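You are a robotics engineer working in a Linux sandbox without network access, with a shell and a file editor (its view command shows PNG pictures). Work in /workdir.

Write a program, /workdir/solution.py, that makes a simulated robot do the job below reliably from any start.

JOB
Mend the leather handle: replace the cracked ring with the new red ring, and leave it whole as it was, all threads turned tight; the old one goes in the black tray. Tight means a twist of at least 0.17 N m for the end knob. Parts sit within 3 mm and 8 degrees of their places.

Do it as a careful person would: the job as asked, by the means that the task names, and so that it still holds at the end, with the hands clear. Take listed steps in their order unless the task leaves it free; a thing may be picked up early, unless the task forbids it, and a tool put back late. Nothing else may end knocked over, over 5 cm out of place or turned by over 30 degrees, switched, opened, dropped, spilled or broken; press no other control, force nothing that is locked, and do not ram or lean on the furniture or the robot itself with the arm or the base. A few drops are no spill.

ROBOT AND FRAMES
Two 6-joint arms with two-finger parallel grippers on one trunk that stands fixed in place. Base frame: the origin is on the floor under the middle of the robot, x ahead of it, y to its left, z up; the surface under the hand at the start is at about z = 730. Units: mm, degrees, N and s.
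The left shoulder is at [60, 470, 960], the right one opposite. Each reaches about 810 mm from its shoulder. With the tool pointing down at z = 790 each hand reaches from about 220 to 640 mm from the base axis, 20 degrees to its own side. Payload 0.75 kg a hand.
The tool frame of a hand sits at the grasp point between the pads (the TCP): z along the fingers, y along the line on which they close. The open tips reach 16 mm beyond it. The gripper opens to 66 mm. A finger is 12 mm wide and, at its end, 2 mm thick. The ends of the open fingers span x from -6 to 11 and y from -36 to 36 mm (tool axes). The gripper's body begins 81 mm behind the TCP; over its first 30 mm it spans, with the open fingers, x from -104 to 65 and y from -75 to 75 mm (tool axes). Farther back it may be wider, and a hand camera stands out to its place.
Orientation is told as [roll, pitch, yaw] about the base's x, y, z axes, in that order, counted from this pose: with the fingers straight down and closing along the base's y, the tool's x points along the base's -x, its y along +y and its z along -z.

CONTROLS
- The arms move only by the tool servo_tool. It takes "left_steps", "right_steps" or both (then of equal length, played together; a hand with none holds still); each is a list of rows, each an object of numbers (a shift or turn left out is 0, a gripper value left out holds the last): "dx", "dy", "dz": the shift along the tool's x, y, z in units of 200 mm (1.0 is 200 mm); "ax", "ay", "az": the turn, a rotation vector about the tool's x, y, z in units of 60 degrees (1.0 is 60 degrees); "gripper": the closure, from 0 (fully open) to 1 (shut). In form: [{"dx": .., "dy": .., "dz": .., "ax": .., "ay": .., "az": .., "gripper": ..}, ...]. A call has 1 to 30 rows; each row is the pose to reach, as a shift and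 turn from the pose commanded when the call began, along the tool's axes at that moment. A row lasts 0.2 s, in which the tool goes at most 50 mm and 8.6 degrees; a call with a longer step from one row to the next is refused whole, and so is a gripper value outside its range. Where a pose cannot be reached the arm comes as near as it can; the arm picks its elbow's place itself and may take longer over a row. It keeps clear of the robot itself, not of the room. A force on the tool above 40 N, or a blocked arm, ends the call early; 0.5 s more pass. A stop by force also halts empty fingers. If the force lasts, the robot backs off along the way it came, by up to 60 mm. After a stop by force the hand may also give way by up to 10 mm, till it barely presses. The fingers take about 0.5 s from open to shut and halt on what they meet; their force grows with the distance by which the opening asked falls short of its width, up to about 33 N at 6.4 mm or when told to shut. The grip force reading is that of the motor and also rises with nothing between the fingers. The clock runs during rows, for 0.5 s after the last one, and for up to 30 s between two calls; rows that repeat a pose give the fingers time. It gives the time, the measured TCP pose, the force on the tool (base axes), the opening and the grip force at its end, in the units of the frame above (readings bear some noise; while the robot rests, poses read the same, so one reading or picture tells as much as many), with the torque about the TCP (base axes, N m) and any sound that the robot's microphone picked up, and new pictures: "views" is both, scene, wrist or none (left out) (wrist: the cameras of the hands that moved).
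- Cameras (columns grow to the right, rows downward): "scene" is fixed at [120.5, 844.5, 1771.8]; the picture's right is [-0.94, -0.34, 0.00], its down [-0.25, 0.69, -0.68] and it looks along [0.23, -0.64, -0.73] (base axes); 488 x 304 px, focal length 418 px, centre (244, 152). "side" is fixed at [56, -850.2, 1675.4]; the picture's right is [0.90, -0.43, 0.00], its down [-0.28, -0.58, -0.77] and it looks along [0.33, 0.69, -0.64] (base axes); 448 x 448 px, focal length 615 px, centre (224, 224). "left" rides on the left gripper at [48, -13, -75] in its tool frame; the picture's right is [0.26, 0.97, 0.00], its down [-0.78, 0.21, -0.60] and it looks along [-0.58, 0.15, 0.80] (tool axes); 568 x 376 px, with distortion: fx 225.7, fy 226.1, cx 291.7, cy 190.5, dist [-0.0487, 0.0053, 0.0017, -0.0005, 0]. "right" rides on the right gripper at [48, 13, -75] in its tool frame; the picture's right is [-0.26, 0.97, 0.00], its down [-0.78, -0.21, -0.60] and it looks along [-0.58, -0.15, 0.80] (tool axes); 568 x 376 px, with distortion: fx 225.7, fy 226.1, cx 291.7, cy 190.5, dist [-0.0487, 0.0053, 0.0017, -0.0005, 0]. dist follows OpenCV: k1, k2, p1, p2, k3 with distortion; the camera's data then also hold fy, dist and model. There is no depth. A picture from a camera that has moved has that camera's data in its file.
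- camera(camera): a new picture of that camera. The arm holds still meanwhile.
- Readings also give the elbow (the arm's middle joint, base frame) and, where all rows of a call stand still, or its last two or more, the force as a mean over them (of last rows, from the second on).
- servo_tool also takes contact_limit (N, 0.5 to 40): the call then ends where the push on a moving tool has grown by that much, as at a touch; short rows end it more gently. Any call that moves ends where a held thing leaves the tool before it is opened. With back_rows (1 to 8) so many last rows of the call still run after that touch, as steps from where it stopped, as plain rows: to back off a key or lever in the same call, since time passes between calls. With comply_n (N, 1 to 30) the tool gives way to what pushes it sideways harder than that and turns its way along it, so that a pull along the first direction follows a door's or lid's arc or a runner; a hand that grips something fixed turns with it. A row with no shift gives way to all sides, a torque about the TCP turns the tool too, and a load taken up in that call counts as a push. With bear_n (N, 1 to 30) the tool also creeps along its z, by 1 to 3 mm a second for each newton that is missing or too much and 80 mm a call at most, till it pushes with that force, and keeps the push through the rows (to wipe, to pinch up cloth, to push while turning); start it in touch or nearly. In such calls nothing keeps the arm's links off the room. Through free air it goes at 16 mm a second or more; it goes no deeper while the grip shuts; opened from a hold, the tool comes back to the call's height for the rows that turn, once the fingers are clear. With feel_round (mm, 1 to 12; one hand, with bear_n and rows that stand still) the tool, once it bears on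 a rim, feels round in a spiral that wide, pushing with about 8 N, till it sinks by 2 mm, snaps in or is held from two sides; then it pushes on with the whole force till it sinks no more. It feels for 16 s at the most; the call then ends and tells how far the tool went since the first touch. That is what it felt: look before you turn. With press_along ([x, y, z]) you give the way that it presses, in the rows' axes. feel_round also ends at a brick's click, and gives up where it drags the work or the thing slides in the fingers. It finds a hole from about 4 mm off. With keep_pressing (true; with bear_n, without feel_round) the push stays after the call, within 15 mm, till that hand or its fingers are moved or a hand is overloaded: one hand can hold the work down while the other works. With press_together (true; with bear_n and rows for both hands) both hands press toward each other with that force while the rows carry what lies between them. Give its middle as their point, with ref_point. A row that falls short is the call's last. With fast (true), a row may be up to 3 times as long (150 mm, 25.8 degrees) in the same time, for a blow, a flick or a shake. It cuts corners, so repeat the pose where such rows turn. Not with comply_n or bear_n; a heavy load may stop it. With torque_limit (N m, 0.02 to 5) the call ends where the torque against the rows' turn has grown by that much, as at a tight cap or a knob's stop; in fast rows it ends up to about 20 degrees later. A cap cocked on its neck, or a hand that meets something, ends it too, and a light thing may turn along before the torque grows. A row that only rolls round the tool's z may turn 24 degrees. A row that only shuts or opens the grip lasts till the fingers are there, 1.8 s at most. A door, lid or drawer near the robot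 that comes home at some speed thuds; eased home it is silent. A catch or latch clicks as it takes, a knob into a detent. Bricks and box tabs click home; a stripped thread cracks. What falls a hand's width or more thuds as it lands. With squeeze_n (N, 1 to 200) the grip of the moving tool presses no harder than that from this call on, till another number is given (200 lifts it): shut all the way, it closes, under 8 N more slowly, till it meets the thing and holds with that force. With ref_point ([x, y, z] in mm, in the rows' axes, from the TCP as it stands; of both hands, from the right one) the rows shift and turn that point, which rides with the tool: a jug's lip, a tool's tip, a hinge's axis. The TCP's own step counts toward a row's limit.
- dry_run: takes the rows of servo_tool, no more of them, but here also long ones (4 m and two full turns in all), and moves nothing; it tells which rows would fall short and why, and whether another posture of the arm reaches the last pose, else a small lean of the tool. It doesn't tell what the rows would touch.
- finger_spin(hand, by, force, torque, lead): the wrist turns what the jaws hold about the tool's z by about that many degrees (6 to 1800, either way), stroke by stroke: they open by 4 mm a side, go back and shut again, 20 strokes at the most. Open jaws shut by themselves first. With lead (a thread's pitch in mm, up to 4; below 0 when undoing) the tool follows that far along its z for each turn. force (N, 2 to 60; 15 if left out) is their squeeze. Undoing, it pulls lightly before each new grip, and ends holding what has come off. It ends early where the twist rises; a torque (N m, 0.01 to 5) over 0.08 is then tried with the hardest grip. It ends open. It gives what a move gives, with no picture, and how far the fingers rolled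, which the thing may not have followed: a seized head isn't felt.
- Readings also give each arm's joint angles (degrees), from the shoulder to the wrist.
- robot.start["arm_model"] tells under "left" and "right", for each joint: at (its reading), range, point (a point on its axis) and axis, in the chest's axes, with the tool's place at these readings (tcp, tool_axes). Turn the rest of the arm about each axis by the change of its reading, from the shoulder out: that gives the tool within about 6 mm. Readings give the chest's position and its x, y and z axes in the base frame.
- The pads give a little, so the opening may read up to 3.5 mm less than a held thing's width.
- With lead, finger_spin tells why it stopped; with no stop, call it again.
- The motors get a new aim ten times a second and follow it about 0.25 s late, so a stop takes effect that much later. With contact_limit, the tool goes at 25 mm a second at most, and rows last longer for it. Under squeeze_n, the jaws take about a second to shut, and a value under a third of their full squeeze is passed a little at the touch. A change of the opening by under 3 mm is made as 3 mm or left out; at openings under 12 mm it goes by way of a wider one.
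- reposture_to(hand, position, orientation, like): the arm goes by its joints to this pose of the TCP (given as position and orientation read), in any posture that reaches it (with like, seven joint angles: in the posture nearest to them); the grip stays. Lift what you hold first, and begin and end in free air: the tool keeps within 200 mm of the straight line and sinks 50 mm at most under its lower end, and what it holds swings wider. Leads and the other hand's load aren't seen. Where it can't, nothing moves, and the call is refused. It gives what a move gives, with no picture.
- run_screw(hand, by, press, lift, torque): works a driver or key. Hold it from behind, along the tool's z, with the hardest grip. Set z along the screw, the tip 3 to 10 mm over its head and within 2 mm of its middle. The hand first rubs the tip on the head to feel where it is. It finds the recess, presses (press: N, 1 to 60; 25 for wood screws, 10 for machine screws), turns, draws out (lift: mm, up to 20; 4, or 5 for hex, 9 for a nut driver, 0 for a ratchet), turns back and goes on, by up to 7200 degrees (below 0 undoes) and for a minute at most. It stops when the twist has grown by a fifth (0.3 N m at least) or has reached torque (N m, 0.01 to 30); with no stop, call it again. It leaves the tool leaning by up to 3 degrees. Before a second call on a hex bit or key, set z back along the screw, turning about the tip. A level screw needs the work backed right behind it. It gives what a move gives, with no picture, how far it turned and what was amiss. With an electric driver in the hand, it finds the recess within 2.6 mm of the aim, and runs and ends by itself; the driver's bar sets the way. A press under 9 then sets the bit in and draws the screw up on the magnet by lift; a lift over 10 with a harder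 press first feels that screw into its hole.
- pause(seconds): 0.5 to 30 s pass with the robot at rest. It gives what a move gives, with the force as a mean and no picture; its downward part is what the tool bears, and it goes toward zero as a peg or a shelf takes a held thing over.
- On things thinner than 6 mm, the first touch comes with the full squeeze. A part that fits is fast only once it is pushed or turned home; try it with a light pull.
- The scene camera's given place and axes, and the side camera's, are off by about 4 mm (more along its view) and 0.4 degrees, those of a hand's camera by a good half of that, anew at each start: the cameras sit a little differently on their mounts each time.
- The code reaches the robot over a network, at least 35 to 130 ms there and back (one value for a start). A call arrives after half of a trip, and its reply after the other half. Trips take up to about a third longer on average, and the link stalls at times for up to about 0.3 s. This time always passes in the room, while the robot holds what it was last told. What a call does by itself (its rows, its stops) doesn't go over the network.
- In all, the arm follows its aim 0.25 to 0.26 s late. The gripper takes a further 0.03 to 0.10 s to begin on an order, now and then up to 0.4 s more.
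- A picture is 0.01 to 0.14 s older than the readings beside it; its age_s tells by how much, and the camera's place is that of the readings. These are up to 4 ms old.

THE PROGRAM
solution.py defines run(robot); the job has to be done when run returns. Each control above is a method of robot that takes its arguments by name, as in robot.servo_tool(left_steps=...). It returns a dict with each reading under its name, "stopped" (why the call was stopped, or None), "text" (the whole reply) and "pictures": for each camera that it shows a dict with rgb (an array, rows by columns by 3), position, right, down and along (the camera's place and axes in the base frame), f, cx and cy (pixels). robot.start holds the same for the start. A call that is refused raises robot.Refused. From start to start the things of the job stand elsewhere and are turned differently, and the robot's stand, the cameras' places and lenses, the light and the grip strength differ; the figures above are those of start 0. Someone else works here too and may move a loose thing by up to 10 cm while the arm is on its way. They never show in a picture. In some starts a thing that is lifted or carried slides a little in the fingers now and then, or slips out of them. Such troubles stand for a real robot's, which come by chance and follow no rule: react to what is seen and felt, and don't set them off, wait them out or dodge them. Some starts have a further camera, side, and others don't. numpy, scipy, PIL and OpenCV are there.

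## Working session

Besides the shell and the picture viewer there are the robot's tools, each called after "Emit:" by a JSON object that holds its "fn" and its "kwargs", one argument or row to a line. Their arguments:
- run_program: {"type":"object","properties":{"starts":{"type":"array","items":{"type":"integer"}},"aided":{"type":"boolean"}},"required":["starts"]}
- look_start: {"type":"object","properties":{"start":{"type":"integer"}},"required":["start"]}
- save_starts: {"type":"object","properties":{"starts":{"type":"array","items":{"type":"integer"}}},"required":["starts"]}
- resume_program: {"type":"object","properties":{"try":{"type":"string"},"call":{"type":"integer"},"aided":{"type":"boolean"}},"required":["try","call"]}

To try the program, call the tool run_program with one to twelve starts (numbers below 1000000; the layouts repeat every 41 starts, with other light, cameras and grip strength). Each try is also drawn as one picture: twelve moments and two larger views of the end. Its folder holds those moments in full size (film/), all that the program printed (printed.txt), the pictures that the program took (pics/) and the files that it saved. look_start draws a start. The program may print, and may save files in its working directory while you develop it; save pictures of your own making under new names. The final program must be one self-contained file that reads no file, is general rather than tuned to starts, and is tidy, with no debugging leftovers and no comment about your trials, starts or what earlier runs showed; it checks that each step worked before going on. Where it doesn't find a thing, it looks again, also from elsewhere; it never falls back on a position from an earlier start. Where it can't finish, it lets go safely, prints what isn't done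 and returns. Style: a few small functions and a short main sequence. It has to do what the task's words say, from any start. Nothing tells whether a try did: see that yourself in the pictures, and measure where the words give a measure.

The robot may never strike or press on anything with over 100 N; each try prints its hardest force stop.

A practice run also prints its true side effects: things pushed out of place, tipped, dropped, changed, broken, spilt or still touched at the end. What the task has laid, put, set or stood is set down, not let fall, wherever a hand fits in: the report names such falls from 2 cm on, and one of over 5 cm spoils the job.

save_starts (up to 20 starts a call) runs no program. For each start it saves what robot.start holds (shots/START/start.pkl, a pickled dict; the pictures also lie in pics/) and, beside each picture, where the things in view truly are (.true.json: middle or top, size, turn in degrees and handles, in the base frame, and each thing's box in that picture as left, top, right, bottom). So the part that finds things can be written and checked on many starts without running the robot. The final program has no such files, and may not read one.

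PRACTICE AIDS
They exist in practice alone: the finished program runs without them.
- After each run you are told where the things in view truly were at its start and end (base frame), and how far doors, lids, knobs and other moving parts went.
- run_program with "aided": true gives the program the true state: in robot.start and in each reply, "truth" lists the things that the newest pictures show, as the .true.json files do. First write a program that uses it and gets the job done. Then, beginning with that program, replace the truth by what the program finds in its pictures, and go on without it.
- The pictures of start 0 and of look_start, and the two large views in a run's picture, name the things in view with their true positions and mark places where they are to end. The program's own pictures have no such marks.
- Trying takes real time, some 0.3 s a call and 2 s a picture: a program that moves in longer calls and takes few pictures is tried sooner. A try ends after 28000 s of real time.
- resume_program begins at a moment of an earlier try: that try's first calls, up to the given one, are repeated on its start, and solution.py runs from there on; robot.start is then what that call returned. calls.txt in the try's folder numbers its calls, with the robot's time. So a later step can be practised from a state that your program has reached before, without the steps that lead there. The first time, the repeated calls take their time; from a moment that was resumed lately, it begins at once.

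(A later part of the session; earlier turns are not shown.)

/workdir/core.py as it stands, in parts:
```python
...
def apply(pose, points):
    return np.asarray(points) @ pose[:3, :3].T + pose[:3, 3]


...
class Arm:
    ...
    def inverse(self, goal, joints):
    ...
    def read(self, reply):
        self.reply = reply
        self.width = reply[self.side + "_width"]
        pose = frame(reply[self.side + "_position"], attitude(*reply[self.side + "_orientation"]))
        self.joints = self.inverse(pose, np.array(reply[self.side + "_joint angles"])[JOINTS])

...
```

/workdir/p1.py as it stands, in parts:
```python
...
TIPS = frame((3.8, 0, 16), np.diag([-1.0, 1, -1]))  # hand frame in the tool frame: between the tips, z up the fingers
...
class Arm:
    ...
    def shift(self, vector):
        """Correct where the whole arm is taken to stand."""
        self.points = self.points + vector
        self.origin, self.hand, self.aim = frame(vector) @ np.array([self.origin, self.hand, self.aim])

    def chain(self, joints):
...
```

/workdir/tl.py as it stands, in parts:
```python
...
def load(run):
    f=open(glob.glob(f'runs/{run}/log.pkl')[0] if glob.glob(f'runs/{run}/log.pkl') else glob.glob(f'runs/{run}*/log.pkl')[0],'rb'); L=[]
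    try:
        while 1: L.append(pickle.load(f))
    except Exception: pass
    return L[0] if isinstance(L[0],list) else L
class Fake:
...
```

```bash
cd /workdir && sed -n 361,700p p3.py; cat dev.py mk.sh
```

```text
            helper.travel(raised(grip, 25))
        helper.settle(grip, 1.2)
        part.pose = bench.sight_part(helper, part, part.pose, False, 12)
    pose, part.pose = part.pose, None
    if pose is None or not clasp(helper, part, pose):
        raise Trouble(f"the fingers missed the {part.name}")
    bench.blanks = []
    return helper


def fetch(bench, arm, part):
    """End with the part upright in that arm's hand, setting it down in between as often as that takes."""
    for _ in range(4):
        helper = pick_up(bench, arm, part)
        if helper is arm and (arm is bench.right or rod_yaw(bench, part, part.held) is not None):
            return
        park(bench, helper, part)
    raise Trouble(f"the {part.name} could not be taken upright")


def retrieve(bench, part):
    """Find a lost part and put it aside properly."""
    park(bench, pick_up(bench, bench.right if part is bench.cracked else bench.left, part), part)


# ---------------------------------------------------------------- working on the rod

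def rod_yaw(bench, part, held):
    """The hand's yaw for putting a part that is held like this on the rod; None if that grip will not do."""
    lean = np.degrees(np.arctan2(held[0, 2], held[2, 2]))
    yaw = bench.eye - heading((posed(0, 0, lean) @ held)[:3, 0]) if part is bench.lug else bench.facing
    return yaw if -8 < lean < 37 and bench.left.reaches(posed(bench.rod(210), yaw, lean + 1)) else None


def grip_on_rod(bench, part, height, turned=0.0):
    """Grip the part at that height on the rod; tell whether it is there."""
    arm, pose, yaw = bench.use(bench.left), frame(bench.rod(height)), bench.facing + turned
    if part is bench.lug:
        eye = bench.sight_lug()
        if eye is None:
            return False
        across = wrap(2 * (eye - yaw)) / 2
        pose, yaw = pose @ posed(0, eye), yaw + across - np.clip(across, -22, 22)
    grip = part.grip(pose, yaw, max(bench.lean, STRETCH * (part is bench.cracked)))
    if steps(aloft(arm.pose), aloft(grip), 5, 10) > 1:
        arm.travel(aloft(grip), width=OPEN)
    for _ in range(3 if part is bench.lug else 1):  # the lug is thin, and the ferrule under it is wider
        arm.settle(grip, 1.2, width=OPEN)
        if clasp(arm, part, pose):
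            return True
        grip = raised(grip, 1.5 * np.sign(arm.width - 2 * part.radius))
        arm.grip(OPEN)
    return False


def seek_on_rod(bench, part):
    """Grip the part if it is on the rod. One that has slipped may hang on the rod's shoulder."""
    heights = [part.seat] if part.held is None else [ROD_SHOULDER, part.seat]
    return any(grip_on_rod(bench, part, height) for height in ([knob_height(bench)] if part is bench.knob else heights))


def reach_across(bench, part):
    """Grip the topmost part on the rod with the right hand, closing in by sight; tell whether that worked."""
    arm, pose = bench.right, frame(bench.rod(part.seat))
    grips = [part.grip(pose, arm.bearing(bench.rod(0)), lean) for lean in (STRETCH, 30)]
    for grip in [inv(pose) @ grip for grip in grips if arm.reaches(grip) and arm.reaches(aloft(grip))][:1]:
        for distance in (140, 30, 0):
            bench.use(arm).travel(pose @ grip @ frame(distance * UP), 1.5, width=OPEN)
            view = arm.look()
            _, pose = view.track([part.model], pose, pose, np.array([6, 6, 4, 0.01, 0.01, 0.01]), 24)
            if not part.shows(view, pose):
                return False
        arm.settle(pose @ grip)
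        if clasp(arm, part, pose):
            return True
        arm.grip(OPEN)
    return False


def lift_off(bench, arm, part):
    arm.move(aloft(arm.pose), 14, free=False)
    park(bench, arm, part)


def gap(bench, part, height):
    """How far the held part is above that height on the rod; endless if it is beside the rod."""
    offset = (bench.left.pose @ part.held)[:3, 3] - bench.rod(height)
    return offset[2] if norm(offset[:2]) < 6.5 else np.inf


def thread(bench, part):
    """Bring the held part's bore over the rod's tip and ease it on."""
    arm = bench.left
    for shift in (0, 1.5, -1.5):
        yaw = rod_yaw(bench, part, part.held)
        if yaw is not None:
            arm.travel(part.carried(apply(posed(bench.rod(ROD_TOP + 12), yaw), 21 * AHEAD), yaw), 2.5)
            inspect(arm.look(), part)
            yaw = rod_yaw(bench, part, part.held)
        if yaw is None:
            raise Trouble(f"the {part.name} has shifted in the fingers")
        arm.settle(part.carried(apply(posed(bench.rod(ROD_TOP + 4), yaw), shift * AHEAD), yaw), 0.6)
        arm.press(14)
        note('thread', part.name, (arm.pose @ part.held)[:3, 3] - bench.rod(ROD_TOP), arm.push)  # DEV
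        if -3.5 < gap(bench, part, ROD_TOP) < 10:
            arm.feel(3)
            note('felt', part.name, (arm.pose @ part.held)[:3, 3] - bench.rod(ROD_TOP), arm.push)  # DEV
        if gap(bench, part, ROD_TOP) < -3:
            return
        arm.move(aloft(arm.pose), 10, free=False)
    raise Trouble(f"the {part.name} does not go onto the rod")


def seat(bench, part, height):
    """Slide the held part down the rod to that height, feeling round where it catches, and let go."""
    arm = bench.left
    for radius in (2, 3, 3, 0):
        arm.press(min(gap(bench, part, height), ROD_TOP - height) + 7)
        note('seat', part.name, round(gap(bench, part, height), 1), arm.push)  # DEV
        if not (radius and 2.2 < gap(bench, part, height) < np.inf):
            break
        arm.feel(radius)
    if part is bench.lug:  # its seat is too near the rod's shoulder for the height to tell whether it hangs there
        arm.feel(2)
    if abs(gap(bench, part, height)) > 6.5:
        raise Trouble(f"the {part.name} does not come to rest in its place")
    bench.follow((arm.pose @ part.held)[:3, 3])
    arm.grip(OPEN)


def knob_height(bench, turned=0.0):
    return bench.knob.seat + np.clip((bench.undone + turned) / 360, 0, THREAD)


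def take_knob(bench, turned):
    """Take a new grip on the screwed-on knob, with the hand turned that far."""
    arm, knob = bench.left, bench.knob
    if arm.width < OPEN - 4:
        arm.grip(OPEN)
    if norm(arm.pose[:2, 3] - bench.vice[:2, 3]) < 6:
        arm.move(knob.grip(frame(bench.rod(knob_height(bench) + 4)), bench.facing + turned, bench.lean), swing=22, width=OPEN)
    if not grip_on_rod(bench, knob, knob_height(bench), turned):
        retrieve(bench, knob)
        raise Trouble("the knob has left the rod")
    arm.load = None  # the thread bears it


def wind(bench, angle):
    """Turn the knob by as much of that angle as the hand's swing allows; a positive angle undoes it."""
    def room():
        return bench.swing - way * wrap(arm.yaw - bench.facing)

    arm, way = bench.left, np.sign(angle)
    if arm.width > OPEN - 4 or room() < 3:
        take_knob(bench, -way * bench.swing)
    angle = way * min(abs(angle), room())
    yaw, place = arm.yaw + angle, bench.rod(knob_height(bench, angle) + 0.4 * (way - 1))
    arm.move(bench.knob.grip(frame(place), yaw, bench.lean), swing=16 if abs(angle) > 20 else 8, free=False)
    bench.undone += angle + wrap(arm.yaw - yaw)
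    note('wind', int(angle), int(bench.undone), round(arm.twist, 2), arm.reply['left_ft_torque'][2], arm.reply['left_contact_force'], arm.stopped or '')  # DEV


def comes_off(bench):
    """Pull lightly at the gripped knob; tell whether it follows."""
    arm, start = bench.left, bench.left.pose
    for _ in range(3):
        before = arm.pose
        arm.move(raised(before, 6), 6, free=False)
        note('pull', round((arm.pose - before)[2, 3], 1), arm.push)  # DEV
        if (arm.pose - before)[2, 3] < 1.8:
            arm.move(start, 6, free=False)
            return False
    arm.load = bench.knob
    return True


def do_up(bench, until):
    """Turn the knob on until it is only that far undone, in small steps near its seat; tell whether it got tight."""
    load = surplus = 0
    while bench.undone > until + 4:
        angle = 4 if load > 0.08 else max(8, bench.undone - max(until, SLACK))
        wind(bench, -angle)
        if angle > 20 or len(bench.idle) < 3:
            bench.idle.append(bench.left.twist)
        load = bench.left.twist - np.percentile(bench.idle, 65)
        surplus = max(0, surplus + max(load - TIGHT, -0.03))  # readings are rough: several have to tell the same
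        if surplus > 0.18:
            return True
    return False


def align(bench, lug, yaw):
    """Turn the lug under the slack knob until its eye points along that yaw."""
    arm = bench.left
    for _ in range(5):
        arm.grip(OPEN)
        eye = bench.sight_lug()
        if eye is not None and abs(wrap(yaw - eye)) < 2.5:
            return
        if eye is not None and grip_on_rod(bench, lug, lug.seat):
            arm.load = None  # the rod bears it
            turned = np.clip(wrap(arm.yaw - bench.facing) + wrap(yaw - eye), -bench.swing, bench.swing)
            arm.move(lug.grip(arm.pose @ lug.held, bench.facing + turned, bench.lean), free=False)
    raise Trouble("the lug does not point the way it did")


# ---------------------------------------------------------------- the steps of the job

def unscrew(bench, knob):
    while knob.pose is None:
        if bench.undone > 360 * (THREAD + 4):
            raise Trouble("the knob does not come off")
        wind(bench, 360)
        if bench.undone > 360 * THREAD and comes_off(bench):
            lift_off(bench, bench.left, knob)


def take_off(bench, part):
    if part.pose is not None:
        return
    if part is bench.cracked and reach_across(bench, part):
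        lift_off(bench, bench.right, part)
    elif seek_on_rod(bench, part):
        lift_off(bench, bench.left, part)
    else:
        retrieve(bench, part)


def discard(bench, part):
    arm = bench.right
    if part.pose is None or not inside(bench.bin, part.middle(part.pose), 100, 80):
        fetch(bench, arm, part)
        park(bench, arm, part)
    bench.use(arm).travel(arm.pose @ frame((-25, 0, 70)), 12, width=66)
    bench.bin = bench.sight_bin([arm.look()])
    if not inside(bench.bin, part.middle(part.pose), 100, 80):
        raise Trouble("the cracked ring is not in the black tray")


def put_on(bench, part):
    if part.pose is None and part.held is not None and seek_on_rod(bench, part):
        bench.left.move(raised(bench.left.pose, 3), free=False)
    else:
        fetch(bench, bench.left, part)
        bench.undone = 360 * THREAD
        thread(bench, part)
    seat(bench, part, knob_height(bench) if part is bench.knob else part.seat)


def screw_on(bench, knob):
    put_on(bench, knob)
    do_up(bench, 360 * (THREAD - 2))
    if comes_off(bench):
        raise Trouble("the knob has not caught its thread")


def tighten(bench, knob):
    """Do the knob up tight. It drags the lug along a little, so the lug is set that much ahead."""
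    yaw = bench.eye + 1.5
    if do_up(bench, SLACK):
        bench.undone = 0
    for _ in range(4):
        while bench.undone < SLACK - 8:
            wind(bench, SLACK - bench.undone)
        align(bench, bench.lug, yaw)
        if not do_up(bench, -360 * 3):
            raise Trouble(f"the {knob.name} does not get tight")
        bench.undone = 0
        bench.left.grip(OPEN)
        eye = bench.sight_lug()
        if eye is None:
            break
        if abs(wrap(bench.eye - eye)) < 3.5:
            return
        yaw += wrap(bench.eye - eye)
    raise Trouble("the lug does not point the way it did")


def let_go(bench):
    """Set down whatever is held, and open the hands."""
    for arm in (bench.left, bench.right):
        if arm.load:
            arm.move(aloft(arm.pose), 14, free=False)
            inspect(arm.look(), arm.load)
            park(bench, arm, arm.load)
        if arm.width < OPEN - 4:
            arm.grip(OPEN)


def withdraw(bench):
    bench.use(bench.right)
    bench.use(bench.left)


def attempt(bench, step, *parts):
    """Do a step, starting it afresh with empty hands after any trouble; tell whether it got done."""
    for bench.tries in range(len(TURNS)):
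        try:
            let_go(bench)
            if bench.tries and parts:
                bench.sight_vice()
            note('STEP', step.__name__, [p.name for p in parts], bench.left.reply['time'])  # DEV
            step(bench, *parts)
            return True
        except Exception as trouble:
            note('TROUBLE', trouble if isinstance(trouble, Trouble) else traceback.format_exc())  # DEV
            print(f"{wording(step, *parts)}: {trouble}")
    return False


def wording(step, *parts):
    return " the ".join([step.__name__.replace("_", " ")] + [part.name for part in parts])


def run(robot):
    bench = Bench(robot)
    plan = [(Bench.survey,), (unscrew, bench.knob)]
    plan += [(take_off, part) for part in [*bench.stack, bench.cracked]]
    plan += [(discard, bench.cracked)]
    plan += [(put_on, part) for part in [bench.red, *bench.stack[::-1]]]
    plan += [(screw_on, bench.knob), (tighten, bench.knob)]
    while plan and attempt(bench, *plan[0]):
        plan.pop(0)
    attempt(bench, withdraw)
    print("Not done: " + "; ".join(wording(*step) for step in plan) if plan else "The handle is mended.")


# ---- development wrapper ----
import pickle, sys, traceback, time
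np.set_printoptions(precision=1, suppress=True, linewidth=200)
LOG = []
class Spy:
    def __init__(s, robot): s.r = robot; s.start = robot.start; s.Refused = robot.Refused; s.f = open('log.pkl', 'wb'); s.keep(dict(robot.start, call='start', where=''))
    def keep(s, e): LOG.append(e); pickle.dump(e, s.f); s.f.flush()
    def __getattr__(s, name):
        def call(**kw):
            r = getattr(s.r, name)(**kw)
            f = sys._getframe(1); w = []; st = {}
            while f and f.f_code.co_name != 'run':
                w.append(f.f_code.co_name); a = f.f_locals.get('self')
                if isinstance(a, Arm) and 'side' not in st: st.update(side=a.side, origin=a.origin[:3, 3].copy(), offset=np.copy(a.offset), mount=a.mount.copy(), sag=a.sag.copy(), joints=a.joints.copy(), width=a.width, load=a.load and a.load.name, aim=a.aim.copy())
                if f.f_code.co_name == 'play' and 'path' in f.f_locals: st['goal'] = f.f_locals['path'][-1]
                p = f.f_locals.get('part')
                if p is not None and 'part' not in st and hasattr(p, 'name'): st['part'] = {k: np.copy(v) if isinstance(v, np.ndarray) else v for k, v in vars(p).items() if k in ('name', 'pose', 'held', 'seat')}
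                a = f.f_locals.get('bench', a)
                if hasattr(a, 'vice') and a.vice is not None: st['vice'] = a.vice.copy(); st['poses'] = {p.name: p.pose.copy() for p in a.parts if p.pose is not None}; st['trays'] = a.spares, a.bin
                f = f.f_back
            s.keep(dict(r, call=name, args=kw, where='<'.join(w), wall=time.time(), cpu=time.process_time(), **st)); return r
        return call
def things(r): return {x['name']: x for x in r.get('truth', []) if 'centre' in x}
def extra(r): return [l for l in r['text'].split('\n') if not l.startswith(('time','left_','right_','chest','left joints','right joints'))]
def say(*a): print(f'[{len(LOG) - 1}]', *a)
def note(*a): print(f'[{len(LOG) - 1}]', *a, file=open('notes.txt', 'a'))
_main = globals().get('main') or run
def run(robot):
    try: _main(Spy(robot))
    except Exception: print(traceback.format_exc()[-900:])
if [ "$1" = final ]; then cat p1.py p2.py p3.py | grep -v '# DEV' > solution.py; else cat p1.py p2.py p3.py dev.py > solution.py; fi
python3 - <<'P'
import symtable,builtins,re
src=open('solution.py').read(); top=symtable.symtable(src,'s','exec'); G={s.get_name() for s in top.get_symbols() if s.is_assigned() or s.is_imported() or s.is_namespace()}|set(dir(builtins))
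def walk(t):
    for s in t.get_symbols():
        if s.is_global() and s.is_referenced() and s.get_name() not in G: print('UNDEFINED',s.get_name(),'in',t.get_name())
    for c in t.get_children(): walk(c)
walk(top)
for n in sorted(G-set(dir(builtins)))+re.findall(r'    def (\w+)',src):
    if len(re.findall(r'\b'+n+r'\b',src))<2 and n[:2]!='__': print('unused',n)
exec(src,{})
P
```

```bash
cd /workdir && ls runs | tail -20; ls runs/018_start8; grep -n -A3 -B12 TROUBLE runs/018_start8/notes.txt | cut -c1-220 | head -90
```

```text
015_start10
015_start16
015_start4
015_start5
016_start10
017_start1
017_start21
017_start5
018_start1
018_start11
018_start12
018_start13
018_start14
018_start15
018_start35
018_start37
018_start6
018_start7
018_start8
018_start9
calls.txt
film.png
notes.txt
printed.txt
solution.py
45-[121] pull 6.7 -2.2
46-[122] pull 4.4 -2.1
47-[123] pull 5.3 -1.6
48-[129] down knob [ 4.7 -1.4 -1. ] 0.1
49-[132] knob shows 0.84 0.67 [0.24, 0.7] [459.4 311.1 729.2] 0
50-[132] STEP take_off ['lug'] 276.5
51-[135] lug yaw 0.71 1.2 [-0.6  1.   0.1]
52-[138] clasp lug 22.5 [-1.2 -0.  -3.3]
53-[144] down lug [ 3.4 -0.6  0.8] 0.1
54-[147] lug shows 0.87 0.83 [0.23, 0.65] [458.  372.3 730. ] 0
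55-[147] STEP take_off ['ferrule'] 305.9
56-[150] clasp ferrule 26.4 [-0.8  0.6 -0.8]
57:[152] TROUBLE a part slipped out of the fingers
58-[155] sight vice 0.8 0.8 [ 1.2 -0.4  0. ] [0. 0. 1.]
59-[155] STEP take_off ['ferrule'] 319.6
60-[160] clasp ferrule 12.0 [-0.8  0.3  0.5]
--
78-[221] down lower cream ring [ 5.2 -3.6 -1. ] -0.3
79-[224] lower cream ring shows 0.65 0.54 [0.06, 0.11] [360.7 293.9 730.2] 0
80-[224] STEP take_off ['cracked ring'] 455.1
81-[227] clasp cracked ring 24.6 [-5.3  0.5 -4.5]
82-[233] down cracked ring [ 1.8 -3.1 -0.2] 0.8
83-[236] cracked ring shows 0.88 0.78 [0.21, -0.02] [346.7  98.8 730.1] 0
84-[236] STEP discard ['cracked ring'] 481.6
85-[241] cracked ring shows 0.87 0.76 [0.26, 0.04] [339.3  89.4 735.1] 0
86-[247] cracked ring shows 0.91 0.76 [0.27, 0.04] [337.8  86.4 735.4] 0
87-[250] cracked ring shows 0.82 0.47 [0.26, 0.05] [337.   82.1 737.2] 0
88-[253] cracked ring shows 0.86 0.58 [0.25, 0.02] [335.4  84.4 737.5] 0
89-[254] clasp cracked ring 12.0 [-6.2  2.7 -7.6]
90:[254] TROUBLE the fingers missed the cracked ring
91-[259] sight vice 0.77 0.77 [-0.  0.  0.] [0. 0. 1.]
92-[259] STEP discard ['cracked ring'] 528.3
93-[267] leads cracked ring [(0.53, [350.0, 102.0]), (0.48, [348.0, 98.0]), (0.16, [356.0, 104.0]), (0.09, [490.0, 60.0]), (0.07, [628.0, 44.0]), (0.06, [470.0, 88.0])]
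94-[269] cracked ring shows 0.85 0.71 [0.25, 0.04] [350.1  99.7 730. ] 0
95-[274] cracked ring shows 0.88 0.8 [0.26, 0.05] [342.4  91.1 734.6] 0
96-[280] cracked ring shows 0.84 0.51 [0.27, 0.05] [340.1  84.3 737.1] 0
97-[283] cracked ring shows 0.81 0.38 [0.27, 0.04] [338.6  86.6 737.1] 0
98-[285] cracked ring shows 0.9 0.8 [0.27, 0.05] [339.   89.1 736.5] 0
99-[286] clasp cracked ring 12.0 [-6.6  1.  -9.2]
100:[286] TROUBLE the fingers missed the cracked ring
101-[291] sight vice 0.8 0.8 [ 1.  -0.7  0. ] [0. 0. 1.]
102-[291] STEP discard ['cracked ring'] 598.0
103-[298] leads cracked ring [(0.49, [350.0, 104.0]), (0.48, [350.0, 102.0]), (0.36, [354.0, 108.0]), (0.12, [486.0, 84.0]), (0.08, [626.0, 44.0]), (0.08, [488.0, 58.0])]
--
163-[478] STEP put_on ['lug'] 996.3
164-[480] lug shows 0.86 0.79 [0.18, 0.54] [458.5 372.1 730. ] 0
165-[482] lug shows 0.77 0.62 [0.37, 0.93] [457.6 372.4 730. ] 0
166-[483] clasp lug 22.5 [-1.5 -0.2 -2. ]
167-[486] inspect lug [-1.5  0.  -2. ] (0.81, array([-0.4, -0. , -0. ]), array([ 0. ,  0. , -0.7])) (0.83, array([ 0.2,  0.2, -1.2]), array([ 0.3, -1. , -1.1]))
168-[490] thread lug [ 0.6  0.3 -8.2] 0.3
169-[496] seat lug 3.2 -0.5
170-[500] seat lug 1.4 0.5
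171-[503] STEP screw_on ['knob'] 1069.2
172-[505] knob shows 0.83 0.66 [0.22, 0.73] [459.9 311.2 729.2] 0
173-[508] knob shows 0.85 0.73 [0.16, 0.69] [459.2 311.1 729.2] 0
174-[509] clasp knob 21.3 [-2.4  0.6 -4.6]
175:[511] TROUBLE a part slipped out of the fingers
176-[514] sight vice 0.8 0.8 [0. 0. 0.] [0. 0. 1.]
177-[514] STEP screw_on ['knob'] 1086.7
178-[518] clasp knob 12.0 [-1.9 -1.2 -5.7]
```

```bash
cd /workdir && grep -n -A6 -B10 TROUBLE runs/018_start6/notes.txt | cut -c1-240 | head -60; echo ------; grep -n -A2 -B8 TROUBLE runs/018_start7/notes.txt | cut -c1-240 | head -60
```

```text
67-[188] down lower cream ring [ 3.  -1.9  0.6] 2.7
68-[191] lower cream ring shows 0.74 0.48 [0.04, 0.1] [298.4 352.  730.1] 0
69-[191] STEP take_off ['cracked ring'] 418.5
70-[195] clasp cracked ring 24.9 [-4.5 -0.  -4.9]
71-[201] down cracked ring [-0.3 -3.8 -1.6] 0.3
72-[204] cracked ring shows 0.87 0.78 [0.25, 0.05] [383.3  79.9 730.1] 0
73-[204] STEP discard ['cracked ring'] 446.7
74-[209] cracked ring shows 0.86 0.74 [0.22, -0.02] [375.6  71.2 736.1] 0
75-[215] cracked ring shows 0.88 0.74 [0.21, -0.01] [375.2  71.3 735. ] 0
76-[216] clasp cracked ring 24.6 [-5.4  0.2 -5.7]
77:[218] TROUBLE a part slipped out of the fingers
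78-[222] sight vice 0.84 0.84 [ 0. -0.  0.] [0. 0. 1.]
79-[222] STEP discard ['cracked ring'] 490.3
80-[229] leads cracked ring [(0.49, [376.0, -202.0]), (0.07, [414.0, 162.0]), (0.06, [268.0, 94.0]), (0.06, [402.0, 224.0]), (0.05, [400.0, 200.0]), (0.05, [438.0, 206.0])]
81-[232] cracked ring shows 0.83 0.61 [0.24, 0.06] [ 372.1 -217.2  737. ] 0
82-[234] cracked ring shows 0.83 0.65 [0.23, 0.04] [ 370.8 -216.6  737. ] 0
83-[236] cracked ring shows 0.81 0.69 [0.22, 0.02] [ 370.3 -216.4  734.8] 0
--
134-[380] ferrule shows 0.69 0.58 [0.1, 0.16] [356.5 366.6 730.1] 0
135-[382] ferrule shows 0.76 0.57 [0.14, 0.36] [355.6 366.9 730.1] 0
136-[383] clasp ferrule 26.1 [-1.1 -0.4 -2.1]
137-[385] inspect ferrule [-1.1 -0.  -2.1] (0.74, array([-0.3, -0.3, -0. ]), array([ -0. ,  -0. , -10.1])) (0.72, array([-0. , -0.3, -0.5]), array([ -0. ,  -0.7, -12.3]))
138-[394] thread ferrule [ 2.  -1.2 -0.4] -0.9
139-[396] felt ferrule [ 1.4 -1.6 -5.9] -1.2
140-[398] seat ferrule 22.4 -1.0
141-[402] seat ferrule 21.8 0.5
142-[406] seat ferrule 20.6 -1.3
143-[410] seat ferrule 17.7 -1.9
144:[410] TROUBLE the ferrule does not come to rest in its place
145-[412] inspect ferrule [-1.4 -0.3 -2.1] (0.44, array([-1. , -0.5, -0. ]), array([ 0. ,  0. , -1.4])) (0.56, array([-2.2,  0.1,  1.4]), array([ 0.6, 15.3, -4.3]))
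146-[417] down ferrule [ 5.  -2.7  1.8] -1.0
147-[420] ferrule shows 0.7 0.57 [0.11, 0.16] [361.1 365.9 730.2] 0
148-[422] sight vice 0.82 0.82 [0. 0. 0.] [0. 0. 0.]
149-[422] STEP put_on ['ferrule'] 1001.2
150-[425] ferrule shows 0.7 0.54 [0.12, 0.18] [360.8 365.9 730.2] 0
------
128-[375] STEP put_on ['lug'] 796.4
129-[377] lug shows 0.86 0.77 [0.14, 0.54] [468.7 360.  730.1] 0
130-[379] lug shows 0.79 0.63 [0.34, 1.03] [468.  360.1 730.1] 0
131-[380] clasp lug 22.8 [-2.3 -0.4 -2.3]
132-[382] inspect lug [-2.3 -0.  -2.3] (0.5, array([ 0.2, -0.5, -0. ]), array([ 0.,  0., -1.])) (0.54, array([-0.1, -0.8,  0.4]), array([-0.3,  3. ,  1. ]))
133-[389] thread lug [ 0.9 -1.2  2.8] -1.0
134-[391] felt lug [ 11.1 -17.  -22.8] -0.4
135-[394] inspect lug [-2.2 -0.5 -2.3] (0.11, array([-0.3,  4.2, -0. ]), array([  0.,   0., -15.])) (0.81, array([-8.1, -3.5, 13.5]), array([ 2. , 51.3, -4.6]))
136:[394] TROUBLE the lug has shifted in the fingers
137-[396] inspect lug [-10.3  -4.   11.1] (0.84, array([0.2, 2.4, 0. ]), array([-0. , -0. ,  0.9])) (0.83, array([-1. ,  2.2,  2.6]), array([0. , 0.3, 2.1]))
138-[401] down lug [ 4.8 -0.6  5.6] 3.1
```

```bash
cd /workdir && for s in 1 7 35 37 13 6 8 9 11 12 14; do echo "== $s $(grep survey runs/018_start$s/notes.txt | tail -1 | awk '{print $(NF-1), $NF}')"; grep -E "thread|felt" runs/018_start$s/notes.txt | cut -c1-100; done; df -h /workdir | tail -1; cat tl.py
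```

```text
== 1 0 110
[233] thread red ring [ 0.8 -0.4 -8.1] 1.2
[257] thread lower cream ring [-0.7  0.4 -8.8] 2.5
[284] thread green ring [-0.5 -0.9 -9.2] 1.2
[301] thread upper cream ring [-0.4 -0.2 -8.8] 0.5
[321] thread brown ring [ 0.6 -1.1 -7.3] 1.8
[343] thread ferrule [-0.2 -0.9 -7.7] 1.2
[371] thread lug [ 1.  -0.3 -8.4] 0.4
[394] thread knob [ 0.5 -1.1 -7. ] 0.2
== 7 0 110
[244] thread red ring [ -0.3  -0.2 -11.1] 0.3
[275] thread lower cream ring [ 0.4 -0.2 -6. ] 1.1
[303] thread green ring [ 0.6 -0.3 -8.9] 1.6
[325] thread upper cream ring [-0.5  0.3 -9.6] 0.5
[345] thread brown ring [-0.4 -0.6 -9.4] 0.3
[366] thread ferrule [ 0.6 -0.5 -9.9] 0.7
[389] thread lug [ 0.9 -1.2  2.8] -1.0
[391] felt lug [ 11.1 -17.  -22.8] -0.4
[419] thread lug [ 1.4  0.1 -8.8] 0.9
[445] thread knob [ 0.6 -0.9 -5.2] 2.5
== 35 0 110
[251] thread red ring [  0.6  -0.4 -10.3] 1.6
[272] thread lower cream ring [ 0.4 -0.1 -9.9] 1.1
[295] thread green ring [-0.4 -0.4 -9.6] 1.3
[319] thread upper cream ring [ -0.1   0.2 -10.1] 1.0
[347] thread brown ring [ 1.6 -0.6 -7.2] 1.8
[365] thread ferrule [-0.4  1.1  0.6] -1.4
[367] felt ferrule [ -0.6   0.7 -28.7] 0.6
[384] thread lug [ 0.5  0.7 -9.5] 0.0
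[405] thread knob [-0.4 -0.7 -5.5] -1.9
== 37 8 90
[248] thread red ring [ 0.3 -0.3 -6.1] 0.3
[271] thread lower cream ring [ -0.7   0.9 -10.2] 0.4
[289] thread green ring [-0.5 -0.5 -7.6] 1.0
[309] thread upper cream ring [-1.2  1.1 -0.1] -1.1
[311] felt upper cream ring [ -0.3   0.5 -15.6] -0.4
[330] thread brown ring [ 0.3 -0.6 -8.2] 1.4
[352] thread ferrule [ 0.4 -0.3 -7.5] 0.5
[372] thread lug [ 0.5 -0.3 -7.8] 1.1
[397] thread knob [ 0.8  0.2 -1.6] 0.8
[399] felt knob [-0.5 -0.7 -6.8] -0.4
== 13 0 110
[223] thread red ring [-0.6 -0.4 -8.4] 2.2
[256] thread lower cream ring [ 0.2 -0.5 -8.1] 1.8
[276] thread green ring [-0.9  0.2 -9.3] 0.8
[298] thread upper cream ring [ 0.7 -0.3 -8.2] 2.1
[315] thread brown ring [-0.5 -0.1 -8.7] 1.0
[333] thread ferrule [ 0.8 -0.3 -9.8] 1.0
[354] thread lug [-0.4  0.5 -9.2] 1.2
[377] thread knob [ 0.9 -1.2 -6.5] 2.9
== 6 0 110
[270] thread red ring [ 0.6 -0.9 -9.2] 0.5
[295] thread lower cream ring [-0.7 -0.  -9.8] 1.2
[314] thread green ring [ 0.4 -0.1 -9.3] 2.1
[344] thread upper cream ring [-0.4  0.  -9.6] 0.1
[369] thread brown ring [ 0.3 -0.6 -9.4] 2.0
[394] thread ferrule [ 2.  -1.2 -0.4] -0.9
[396] felt ferrule [ 1.4 -1.6 -5.9] -1.2
[437] thread ferrule [ 0.3 -0.  -9.8] -0.1
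[455] thread lug [ 0.7  0.9 -8. ] 0.1
[481] thread knob [ 1.2 -0.1 -1.6] -0.6
[483] felt knob [-0.  -0.8 -6.6] 0.0
== 8 8 90
[347] thread red ring [  0.7  -0.8 -10.6] 1.1
[371] thread lower cream ring [-0.3 -0.1 -8. ] 0.5
[399] thread green ring [-0.1 -2.5  1. ] -1.7
[401] felt green ring [ -0.5  -0.5 -50.7] -1.5
[418] thread upper cream ring [-0.2 -0.2 -7.9] 0.7
[451] thread brown ring [-0.7 -0.6 -7.4] 0.7
[471] thread ferrule [-0.5  0.4 -7.1] 0.7
[490] thread lug [ 0.6  0.3 -8.2] 0.3
[560] thread knob [ 0.8 -1.3 -5.8] -1.8
== 9 0 110
[231] thread red ring [-0.4 -0.3 -7.8] 1.8
[248] thread lower cream ring [ 0.  -0.  -8.6] 1.2
[267] thread green ring [  0.3  -0.3 -10.4] 0.7
[284] thread upper cream ring [-0.3 -0.4 -8.8] 0.9
[302] thread brown ring [ 0.3 -0.2 -8. ] 0.4
[323] thread ferrule [ 0.7 -0.1 -8.2] 1.4
[340] thread lug [ 1.   0.2 -8.8] 1.1
[363] thread knob [-0.1  1.9 -1.2] -0.8
[365] felt knob [-0.4 -0.9 -6.6] 1.6
== 11 20 62
[291] thread red ring [-0.5 -0.1 -7.3] -0.3
[308] thread lower cream ring [ 0.  -0.3 -6.8] 2.6
[333] thread green ring [ 1.7 -0.3  0.5] -0.2
[335] felt green ring [ -0.7   0.5 -54.3] -0.5
[354] thread upper cream ring [ 2.9 -2.5  0.2] 0.0
[356] felt upper cream ring [ 6.4 -5.5 -1.4] -1.8
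[367] thread upper cream ring [ 1.9 -1.8 -6.7] 2.6
[387] thread brown ring [ 1.4 -1.7  0.1] -0.1
[389] felt brown ring [11.1 -8.8 -5.2] -0.8
[421] thread brown ring [ 0.6 -0.3 -8.3] 1.1
[441] thread ferrule [ 1.9 -1.7  0.5] 4.8
[443] felt ferrule [ 3.4 -2.5 -6.2] -1.1
[607] thread ferrule [ 1.4 -1.6 -0.1] -0.5
[609] felt ferrule [ 6.7 -5.7 -1.9] 1.6
[619] thread ferrule [ 2.3 -4.  -3.1] 0.2
[621] felt ferrule [12.1 -5.2 -3. ] 0.0
[629] thread ferrule [-0.1 -0.3 -5.8] 1.5
[649] thread lug [ 1.6 -2.2  2.5] -0.5
[651] felt lug [  9.1 -10.6 -18.4] -0.6
[683] thread lug [-1.8 -0.5  0.6] 1.1
[685] felt lug [ 4.6 -2.5 -0.6] -1.0
[713] thread lug [ 0.6 -1.8  2.1] -1.6
[715] felt lug [  7.7 -12.1 -20.1] -0.9
[744] thread lug [ 0.4 -1.3  2.1] -0.9
[746] felt lug [ 10.   -6.3 -18.9] -0.9
[758] thread lug [ 1.1 -1.9  0.1] -0.5
[760] felt lug [ 10.2  -5.7 -19.3] -0.9
[790] thread lug [ 0.1 -0.8  0.7] -1.4
[792] felt lug [ 5.5 -3.3 -0.9] 0.6
[802] thread lug [  0.3  -0.9 -10.2] 1.2
[828] thread knob [-1.4  1.7 -5.2] -2.2
== 12 25 50
[321] thread red ring [ 0.2 -0.5 -7.9] 2.0
[342] thread lower cream ring [ 2.4 -1.2 -1.8] -0.7
[344] felt lower cream ring [ 6.4 -2.  -3. ] 0.4
[376] thread lower cream ring [ 0.5 -1.6 -2.1] -0.2
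[378] felt lower cream ring [-0.5 -2.2 -2.7] 0.0
[391] thread lower cream ring [ 1.1 -1.4 -2.6] -0.5
[393] felt lower cream ring [ 9.5 -4.  -3.6] 0.1
[399] thread lower cream ring [ 0.4  0.2 -6.5] 1.8
[419] thread green ring [-0.2 -0.9 -9.1] 0.5
[440] thread upper cream ring [ 2.  -2.8 -1. ] -0.5
[442] felt upper cream ring [ 4.6 -4.9 -2. ] 0.3
[452] thread upper cream ring [ 0.9 -0.3 -8.7] 0.5
[471] thread brown ring [ 1.5 -0.8  0. ] -0.9
[473] felt brown ring [ -1.1  -0.5 -17.5] 0.0
[499] thread ferrule [ 2.1 -1.4 -1.7] 5.3
[501] felt ferrule [ -1.7   0.1 -31.1] -0.3
[521] thread lug [  0.4  -0.  -11.3] 0.5
[544] thread knob [-0.2 -0.8 -3.3] -1.8
[546] felt knob [-0.5 -0.9 -7.7] 0.5
== 14 20 62
[320] thread red ring [ 4.  -6.2 -0.2] 3.5
[335] thread red ring [-0.4 -0.5 -9.1] 1.5
[365] thread lower cream ring [ 1.2 -1.1  1.5] -0.2
[367] felt lower cream ring [ -1.7  -0.  -61.9] -1.0
[386] thread green ring [ 0.1 -0.3 -7. ] 2.1
[411] thread upper cream ring [ 0.7 -1.9  1.7] 0.0
[413] felt upper cream ring [ 6.2 -8.6 -0.1] -0.4
[424] thread upper cream ring [ 1.5 -3.   1.6] -0.8
[426] felt upper cream ring [  7.2 -10.1   0.3] -0.7
[432] thread upper cream ring [-0.5  0.1 -7.8] 1.4
[456] thread brown ring [ 0.3 -1.4  2.2] 0.0
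[458] felt brown ring [  0.1  -0.2 -42.8] 1.9
[473] thread ferrule [ 0.6  0.1 -6.9] 0.6
[500] thread lug [ 1.  -1.1  0.1] 0.1
[502] felt lug [ 2.5 -2.8 -0.4] -1.6
[516] thread lug [-1.7 -7.5 -0.6] -0.2
[523] thread lug [ 1.9  0.9 -5.8] 2.0
[561] thread knob [ 0.2 -1.5 -6.2] -0.5
/dev/vda        252G  2.3G   79G   3% /
import sys,pickle,glob,numpy as np,cv2,os
exec(''.join(open(f).read() for f in ('p1.py','p2.py','p3.py') if os.path.exists(f)))
from geo import tile,save,truth
np.set_printoptions(precision=1,suppress=True,linewidth=220)
def load(run):
    f=open(glob.glob(f'runs/{run}/log.pkl')[0] if glob.glob(f'runs/{run}/log.pkl') else glob.glob(f'runs/{run}*/log.pkl')[0],'rb'); L=[]
    try:
        while 1: L.append(pickle.load(f))
    except Exception: pass
    return L[0] if isinstance(L[0],list) else L
class Fake:
    def __init__(s,L): s.start=L[0]
def extra(r): return [l for l in r['text'].split('\n') if not l.startswith(('time','left_','right_','chest','left joints','right joints'))]
def things(r): return {x['name']: x for x in r.get('truth', []) if 'centre' in x}
def view(L,i):
    e=L[i]; side=list(e['pictures'])[0]; a=Arm(Fake(L),side)
    a.shift(e.get('origin',np.zeros(3))); a.read(next(x for x in L[i::-1] if side+'_position' in x))
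    if 'offset' in e:
        a.offset=e['offset']; a.mount=e['mount'] if 'sag' in e else inv(TIPS)@e['mount']
    return View(a,e['pictures'][side])
def draw(v,items=(),crop=(150,0,430,230),s=2,text=''):
    im=cv2.resize(np.uint8(np.clip(v.rgb*np.where(v.blind,1.0,1)[...,None],0,255))[crop[1]:crop[3],crop[0]:crop[2]],None,fx=s,fy=s,interpolation=cv2.INTER_CUBIC)
    for model,pose in items:
        for u in (v.project(v.outline(model,pose)[0],pose)-crop[:2]+.5)*s-.5: cv2.circle(im,tuple(np.int32(u*16)),8,(0,255,255),-1,cv2.LINE_AA,4)
    im=im[::-1,::-1].copy(); cv2.putText(im,text,(3,14),0,.5,(255,255,0)); return im
def show(L,idx,crop=(150,0,430,230),s=2,cols=3,f='v/a.png'):
    save(f,tile([draw(view(L,i),(),crop,s,f"{i} {L[i]['where'][5:30]}") for i in idx],cols))
if __name__=='__main__':
    L=load(sys.argv[1]); A={s:Arm(Fake(L),s) for s in('left','right')}
    if sys.argv[2]=='show':
        idx=[i for i,e in enumerate(L) if i and e['pictures']]; show(L,eval(sys.argv[3]),*eval(sys.argv[4]) if len(sys.argv)>4 else [])
        sys.exit()
    for i in range(int(sys.argv[2]),min(len(L),int(sys.argv[3])+1)):
        e=L[i]
        if 'left_position' not in e: print(i,e['where'][:30]); continue
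        s=e.get('side','left'); a=A[s]; a.shift(e.get('origin',np.zeros(3))-a.origin[:3,3]); a.read(e); a.offset=e.get('offset',a.offset); o=[]
        if 'goal' in e: o=['err',(a.pose-a.forward(e['goal']))[:3,3]]
        print(i,s[0],int(e['time']),e['where'].replace('send<','').replace('play<','')[:22],a.pose[:3,3],round(heading(a.pose[:3,0])),*o,'F',np.round(e[s+'_contact_force']).astype(int),e[s+'_ft_torque'][2],'w',a.width,*[x[:70] for x in extra(e)])
```

```bash
cd /workdir && ls -la /tmp/*.slim 2>/dev/null | awk '{print $5,$9}' | tr '\n' ' '; echo; head -c 1500 t7.py; echo; sed -n 330,336p runs/018_start11/calls.txt | cut -c1-300; nproc; free -g | head -2
```

```text
21066723 /tmp/014_start0.slim 19672857 /tmp/014_start10.slim 18537193 /tmp/014_start16.slim 19887235 /tmp/014_start2.slim 19336885 /tmp/014_start21.slim 19956311 /tmp/014_start3.slim 19896069 /tmp/014_start30.slim 19105487 /tmp/014_start35.slim 18918545 /tmp/014_start4.slim 16409953 /tmp/014_start5.slim 24796676 /tmp/014_start53.slim 19905065 /tmp/014_start7.slim 19753640 /tmp/015_start10.slim 19202794 /tmp/015_start16.slim 18514688 /tmp/015_start4.slim 17160435 /tmp/015_start5.slim 17091545 /tmp/017_start1.slim 17388588 /tmp/017_start21.slim 17787689 /tmp/017_start5.slim 
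from tl import *
import tl; tl.note=lambda *a:None
def slim(run):
    f=f'/tmp/{run}.slim'
    if not os.path.exists(f):
        L=load(run); keep=0
        for i,e in enumerate(L):
            ring=e['where'].startswith('look<sight_part') and e['part']['name']=='cracked ring'
            if i>45 and not ring: e['pictures']={}
            e.pop('args',None)
        pickle.dump(L,open(f,'wb'))
    return pickle.load(open(f,'rb'))
def redo(L):
    b=Bench(Fake(L)); A=dict(left=b.left,right=b.right); S={s:[] for s in A}; sc={s:[] for s in A}; ims=[]; M={}
    def V(i):
        e=L[i]; a=A[e['side']]; a.read(next(x for x in L[i::-1] if 'left_position' in x)); a.mount=e['mount']; return View(a,e['pictures'][a.side])
    for i,e in enumerate(L[:45]):
        if e['where'].startswith('look<face_handle<find_vice'):
            v=V(i); place=e['vice'][:3,3]
            _, pose = v.best(tl.FOOT, [posed(place, yaw) for yaw in range(0, 180, 4)], 45)
            s,p=top(sight_handle(v, pose @ posed(0, yaw)) for yaw in (0, 180)); sc['left'].append(s)
            b.vice,_=calibrate_joints(b.left, [(v, inv(v.camera) @ p)], posed(place, heading(p[:3, 0])))
        if e['where'].startswith('look<face_handle<calibrate'):
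            a=A[e['side']]
            v=V(i); s,p=sight_handle(v,v.match(tl.FOOT,b.vice,40)[1]); sc[a.side].append(s)
            if s<.5: ims.append(draw(v,[(tl.FOOT+HEAD,p)],(200,0,400,240),1.6,f'{i} {s:.2f} {v.match(tl.FOOT,p)[0]:.2f} {v.match(HEAD,p)[0]:.2f}'))
           
330 690.9 s servo_tool
331 691.8 s reposture_to
332 693.1 s servo_tool
333 693.9 s reposture_to
334 709.4 s servo_tool
335 710.3 s reposture_to
336 713.6 s servo_tool
2
               total        used        free      shared  buff/cache   available
Mem:               3           0           3           0           0           3
```

```bash
cd /workdir && cat > e.py <<'E'
from tl import *
L=pickle.load(open('/tmp/014_start53.slim','rb')); a=Arm(Fake(L),'left')
X=[];T=[];G=[]
for i in range(60,len(L)-1):
    e,n=L[i],L[i+1]
    if e['call']=='servo_tool' and e.get('side')=='left' and n.get('side')=='left' and not e['stopped'] and 'feel' not in e['where']:
        a.shift(e['origin']-a.origin[:3,3]); a.read(e); cmd=a.inverse(n['aim'],a.joints)
        pose,pts,ax=a.chain(a.joints); tcp=apply(pose@inv(TIPS),(0,0,0))
        tau=np.cross(ax,(tcp-pts)/1000)@e['left_contact_force']+ax@e['left_ft_torque']
        X.append(a.joints-cmd);T.append(tau);G.append(np.r_[np.cos(np.radians([a.joints[1],a.joints[1]+a.joints[2]])),np.sin(np.radians([a.joints[1],a.joints[1]+a.joints[2]])),pose[2,0],1])
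X,T,G=map(np.array,(X,T,G)); np.set_printoptions(precision=3)
for j in range(6):
    A=np.c_[X[:,j],G]; c=np.linalg.lstsq(A,T[:,j],rcond=None)[0]; print(j,'K Nm/deg',round(c[0],3),'res',round(np.std(T[:,j]-A@c),3),'sd tau',round(T[:,j].std(),3),'sd x',X[:,j].std().round(3))
print(len(X))
for i,e in enumerate(L):
    if 'press<thread' in e['where'] or 'feel<thread' in e['where']: print(i,e['where'][:40],e['left_contact_force'],e['stopped'] and e['stopped'][:60])
E
python3 e.py | head -50; grep -E "survey|thread|felt" runs/014_start53/notes.txt | cut -c1-200
```

```text
0 K Nm/deg 0.391 res 0.381 sd tau 0.414 sd x 0.393
1 K Nm/deg 0.359 res 0.788 sd tau 0.855 sd x 0.783
2 K Nm/deg 0.426 res 0.715 sd tau 0.805 sd x 0.711
3 K Nm/deg 0.01 res 0.131 sd tau 0.132 sd x 0.626
4 K Nm/deg -0.004 res 0.461 sd tau 0.48 sd x 0.59
5 K Nm/deg 0.007 res 0.037 sd tau 0.037 sd x 0.8
485
362 send<play<move<press<thread<put_on<attem [1.2, -0.7, 0.7] None
380 send<play<move<press<thread<put_on<attem [-1.0, 0.1, 2.8] stopped in row 8 (left hand): the force on the tool changed 
381 send<play<move<press<thread<put_on<attem [3.2, -3.4, 2.0] None
401 send<play<move<press<thread<put_on<attem [1.8, -1.6, 1.6] None
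418 send<play<move<press<thread<put_on<attem [0.2, 0.6, 1.8] None
434 send<play<move<press<thread<put_on<attem [1.8, -0.6, 1.5] None
451 send<play<move<press<thread<put_on<attem [-0.1, -0.1, 0.9] None
472 send<play<move<press<thread<put_on<attem [-0.1, -0.3, 1.0] None
492 send<play<move<press<thread<put_on<screw [0.1, -1.9, 3.8] stopped in row 9 (left hand): the force on the tool changed 
493 send<play<move<press<thread<put_on<screw [1.2, -1.1, -0.6] stopped in row 1 (left hand): the force on the tool changed 
[0] STEP survey [] 0.0
[39] survey [492.1  67.5 730. ] -93.87609646236147 [(array([484., 314., 734.]), 0), (array([503.6, 305. , 698.2]), 96), (array([ 470.4, -259.9,  738.2]), 79)] 25 50
[362] thread red ring [ 0.7 -0.7 -6.4] 0.7
[381] thread lower cream ring [ -1.1   1.5 -10.3] 2.0
[401] thread green ring [ 1.1 -0.9 -6.8] 1.6
[418] thread upper cream ring [ 0.2  0.2 -7.1] 1.8
[434] thread brown ring [ 0.9 -0.8 -5.7] 1.5
[451] thread ferrule [-0.7 -1.2 -7.6] 0.9
[472] thread lug [ 0.6 -0.9 -6.8] 1.0
[493] thread knob [ 0.2 -0.3 -3.3] -0.6
```

```bash
cd /workdir && cat > t14.py <<'E'
import glob,re,sys,numpy as np
for f in sorted(glob.glob('runs/*/notes.txt')):
    if f[5:8]<sys.argv[1]: continue
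    t=open(f).read(); m=re.findall(r'\] survey .* (\d+) (\d+)\n',t)
    if not m: continue
    z=[[float(x) for x in v.split()] for v in re.findall(r'\] thread [a-z ]+\[([^\]]*)\]',t)]
    if z: print(f[5:-10],'lean',m[-1][0],''.join('.' if p[2]<-3 else 'X' for p in z), 'sight_rod' in open(f[:-9]+'solution.py').read())
E
python3 t14.py 010 | sort -k3,3n -s | awk '$3>=8'; grep -n -A22 "def sight_rod" runs/014_start53/solution.py; grep -n -A20 "^def thread" runs/014_start53/solution.py
```

```text
018_start37 lean 8 ...X...X False
018_start8 lean 8 ..X..... False
014_start10 lean 14 X...X..X True
014_start21 lean 14 ....X.X. True
015_start10 lean 14 ...X...XX.X True
015_start16 lean 14 ..X..X..X True
017_start21 lean 14 ........ True
014_start2 lean 20 ........ True
018_start11 lean 20 ..XX.X.XX..XXXXXX.. False
018_start14 lean 20 X.X.XX.X.XX.. False
014_start0 lean 25 ........ True
014_start53 lean 25 ........ True
015_start5 lean 25 ..X.. True
017_start5 lean 25 .......X True
018_start12 lean 25 .XXX..X.XX.. False
941:def sight_rod(bench, view, bare, span):
942-    """Where the rod's tip is; bare is the height from which the rod is uncovered."""
943-    rod = [(lathe([(3, bare), (3, ROD_TOP - 1), (2.2, ROD_TOP)]), [lathe([(3, bare)])])]
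944-    score, start = view.match(rod, bench.vice, span)
945-    pose = view.fit(rod, bench.vice, frame(bench.rod(ROD_TOP)), np.array([1, 1, 0.05, 0.3, 0.3, 0.05]) * span / 7, (2, 1.5), start)
946-    note('rod', round(score, 2), round(view.match(FOOT, bench.vice, 2)[0], 2), apply(pose, ROD_TOP * UP) - bench.rod(ROD_TOP))  # DEV
947-    return apply(pose if score > 0.4 else bench.vice, ROD_TOP * UP)
948-
949-
950-def thread(bench, part):
951-    """Bring the held part's bore over the rod's tip and ease it on."""
952-    arm = bench.left
953-    for shift in (0, 1.2, -1.2):
954-        yaw = rod_yaw(bench, part, part.held)
955-        if yaw is not None:
956-            arm.travel(part.carried(apply(posed(bench.rod(ROD_TOP + 10), yaw), 20 * AHEAD), yaw), 2.5)
957-            view = arm.look()
958-            inspect(view, part)
959-            yaw = rod_yaw(bench, part, part.held)
960-        if yaw is None:
961-            raise Trouble(f"the {part.name} has shifted in the fingers")
962-        tip = apply(posed(sight_rod(bench, view, part.seat, 7), yaw), shift * AHEAD)
963-        arm.settle(part.carried(tip + 4 * UP, yaw), 0.6)
950:def thread(bench, part):
951-    """Bring the held part's bore over the rod's tip and ease it on."""
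952-    arm = bench.left
953-    for shift in (0, 1.2, -1.2):
954-        yaw = rod_yaw(bench, part, part.held)
955-        if yaw is not None:
956-            arm.travel(part.carried(apply(posed(bench.rod(ROD_TOP + 10), yaw), 20 * AHEAD), yaw), 2.5)
957-            view = arm.look()
958-            inspect(view, part)
959-            yaw = rod_yaw(bench, part, part.held)
960-        if yaw is None:
961-            raise Trouble(f"the {part.name} has shifted in the fingers")
962-        tip = apply(posed(sight_rod(bench, view, part.seat, 7), yaw), shift * AHEAD)
963-        arm.settle(part.carried(tip + 4 * UP, yaw), 0.6)
964-        arm.press(14)
965-        note('thread', part.name, (arm.pose @ part.held)[:3, 3] - tip, arm.push)  # DEV
966-        if (arm.pose @ part.held)[2, 3] > tip[2] - 3:
967-            arm.feel(3)
968-            note('felt', part.name, (arm.pose @ part.held)[:3, 3] - tip, arm.push, extra(arm.reply))  # DEV
969-        if (arm.pose @ part.held)[2, 3] < tip[2] - 3:
970-            return
```

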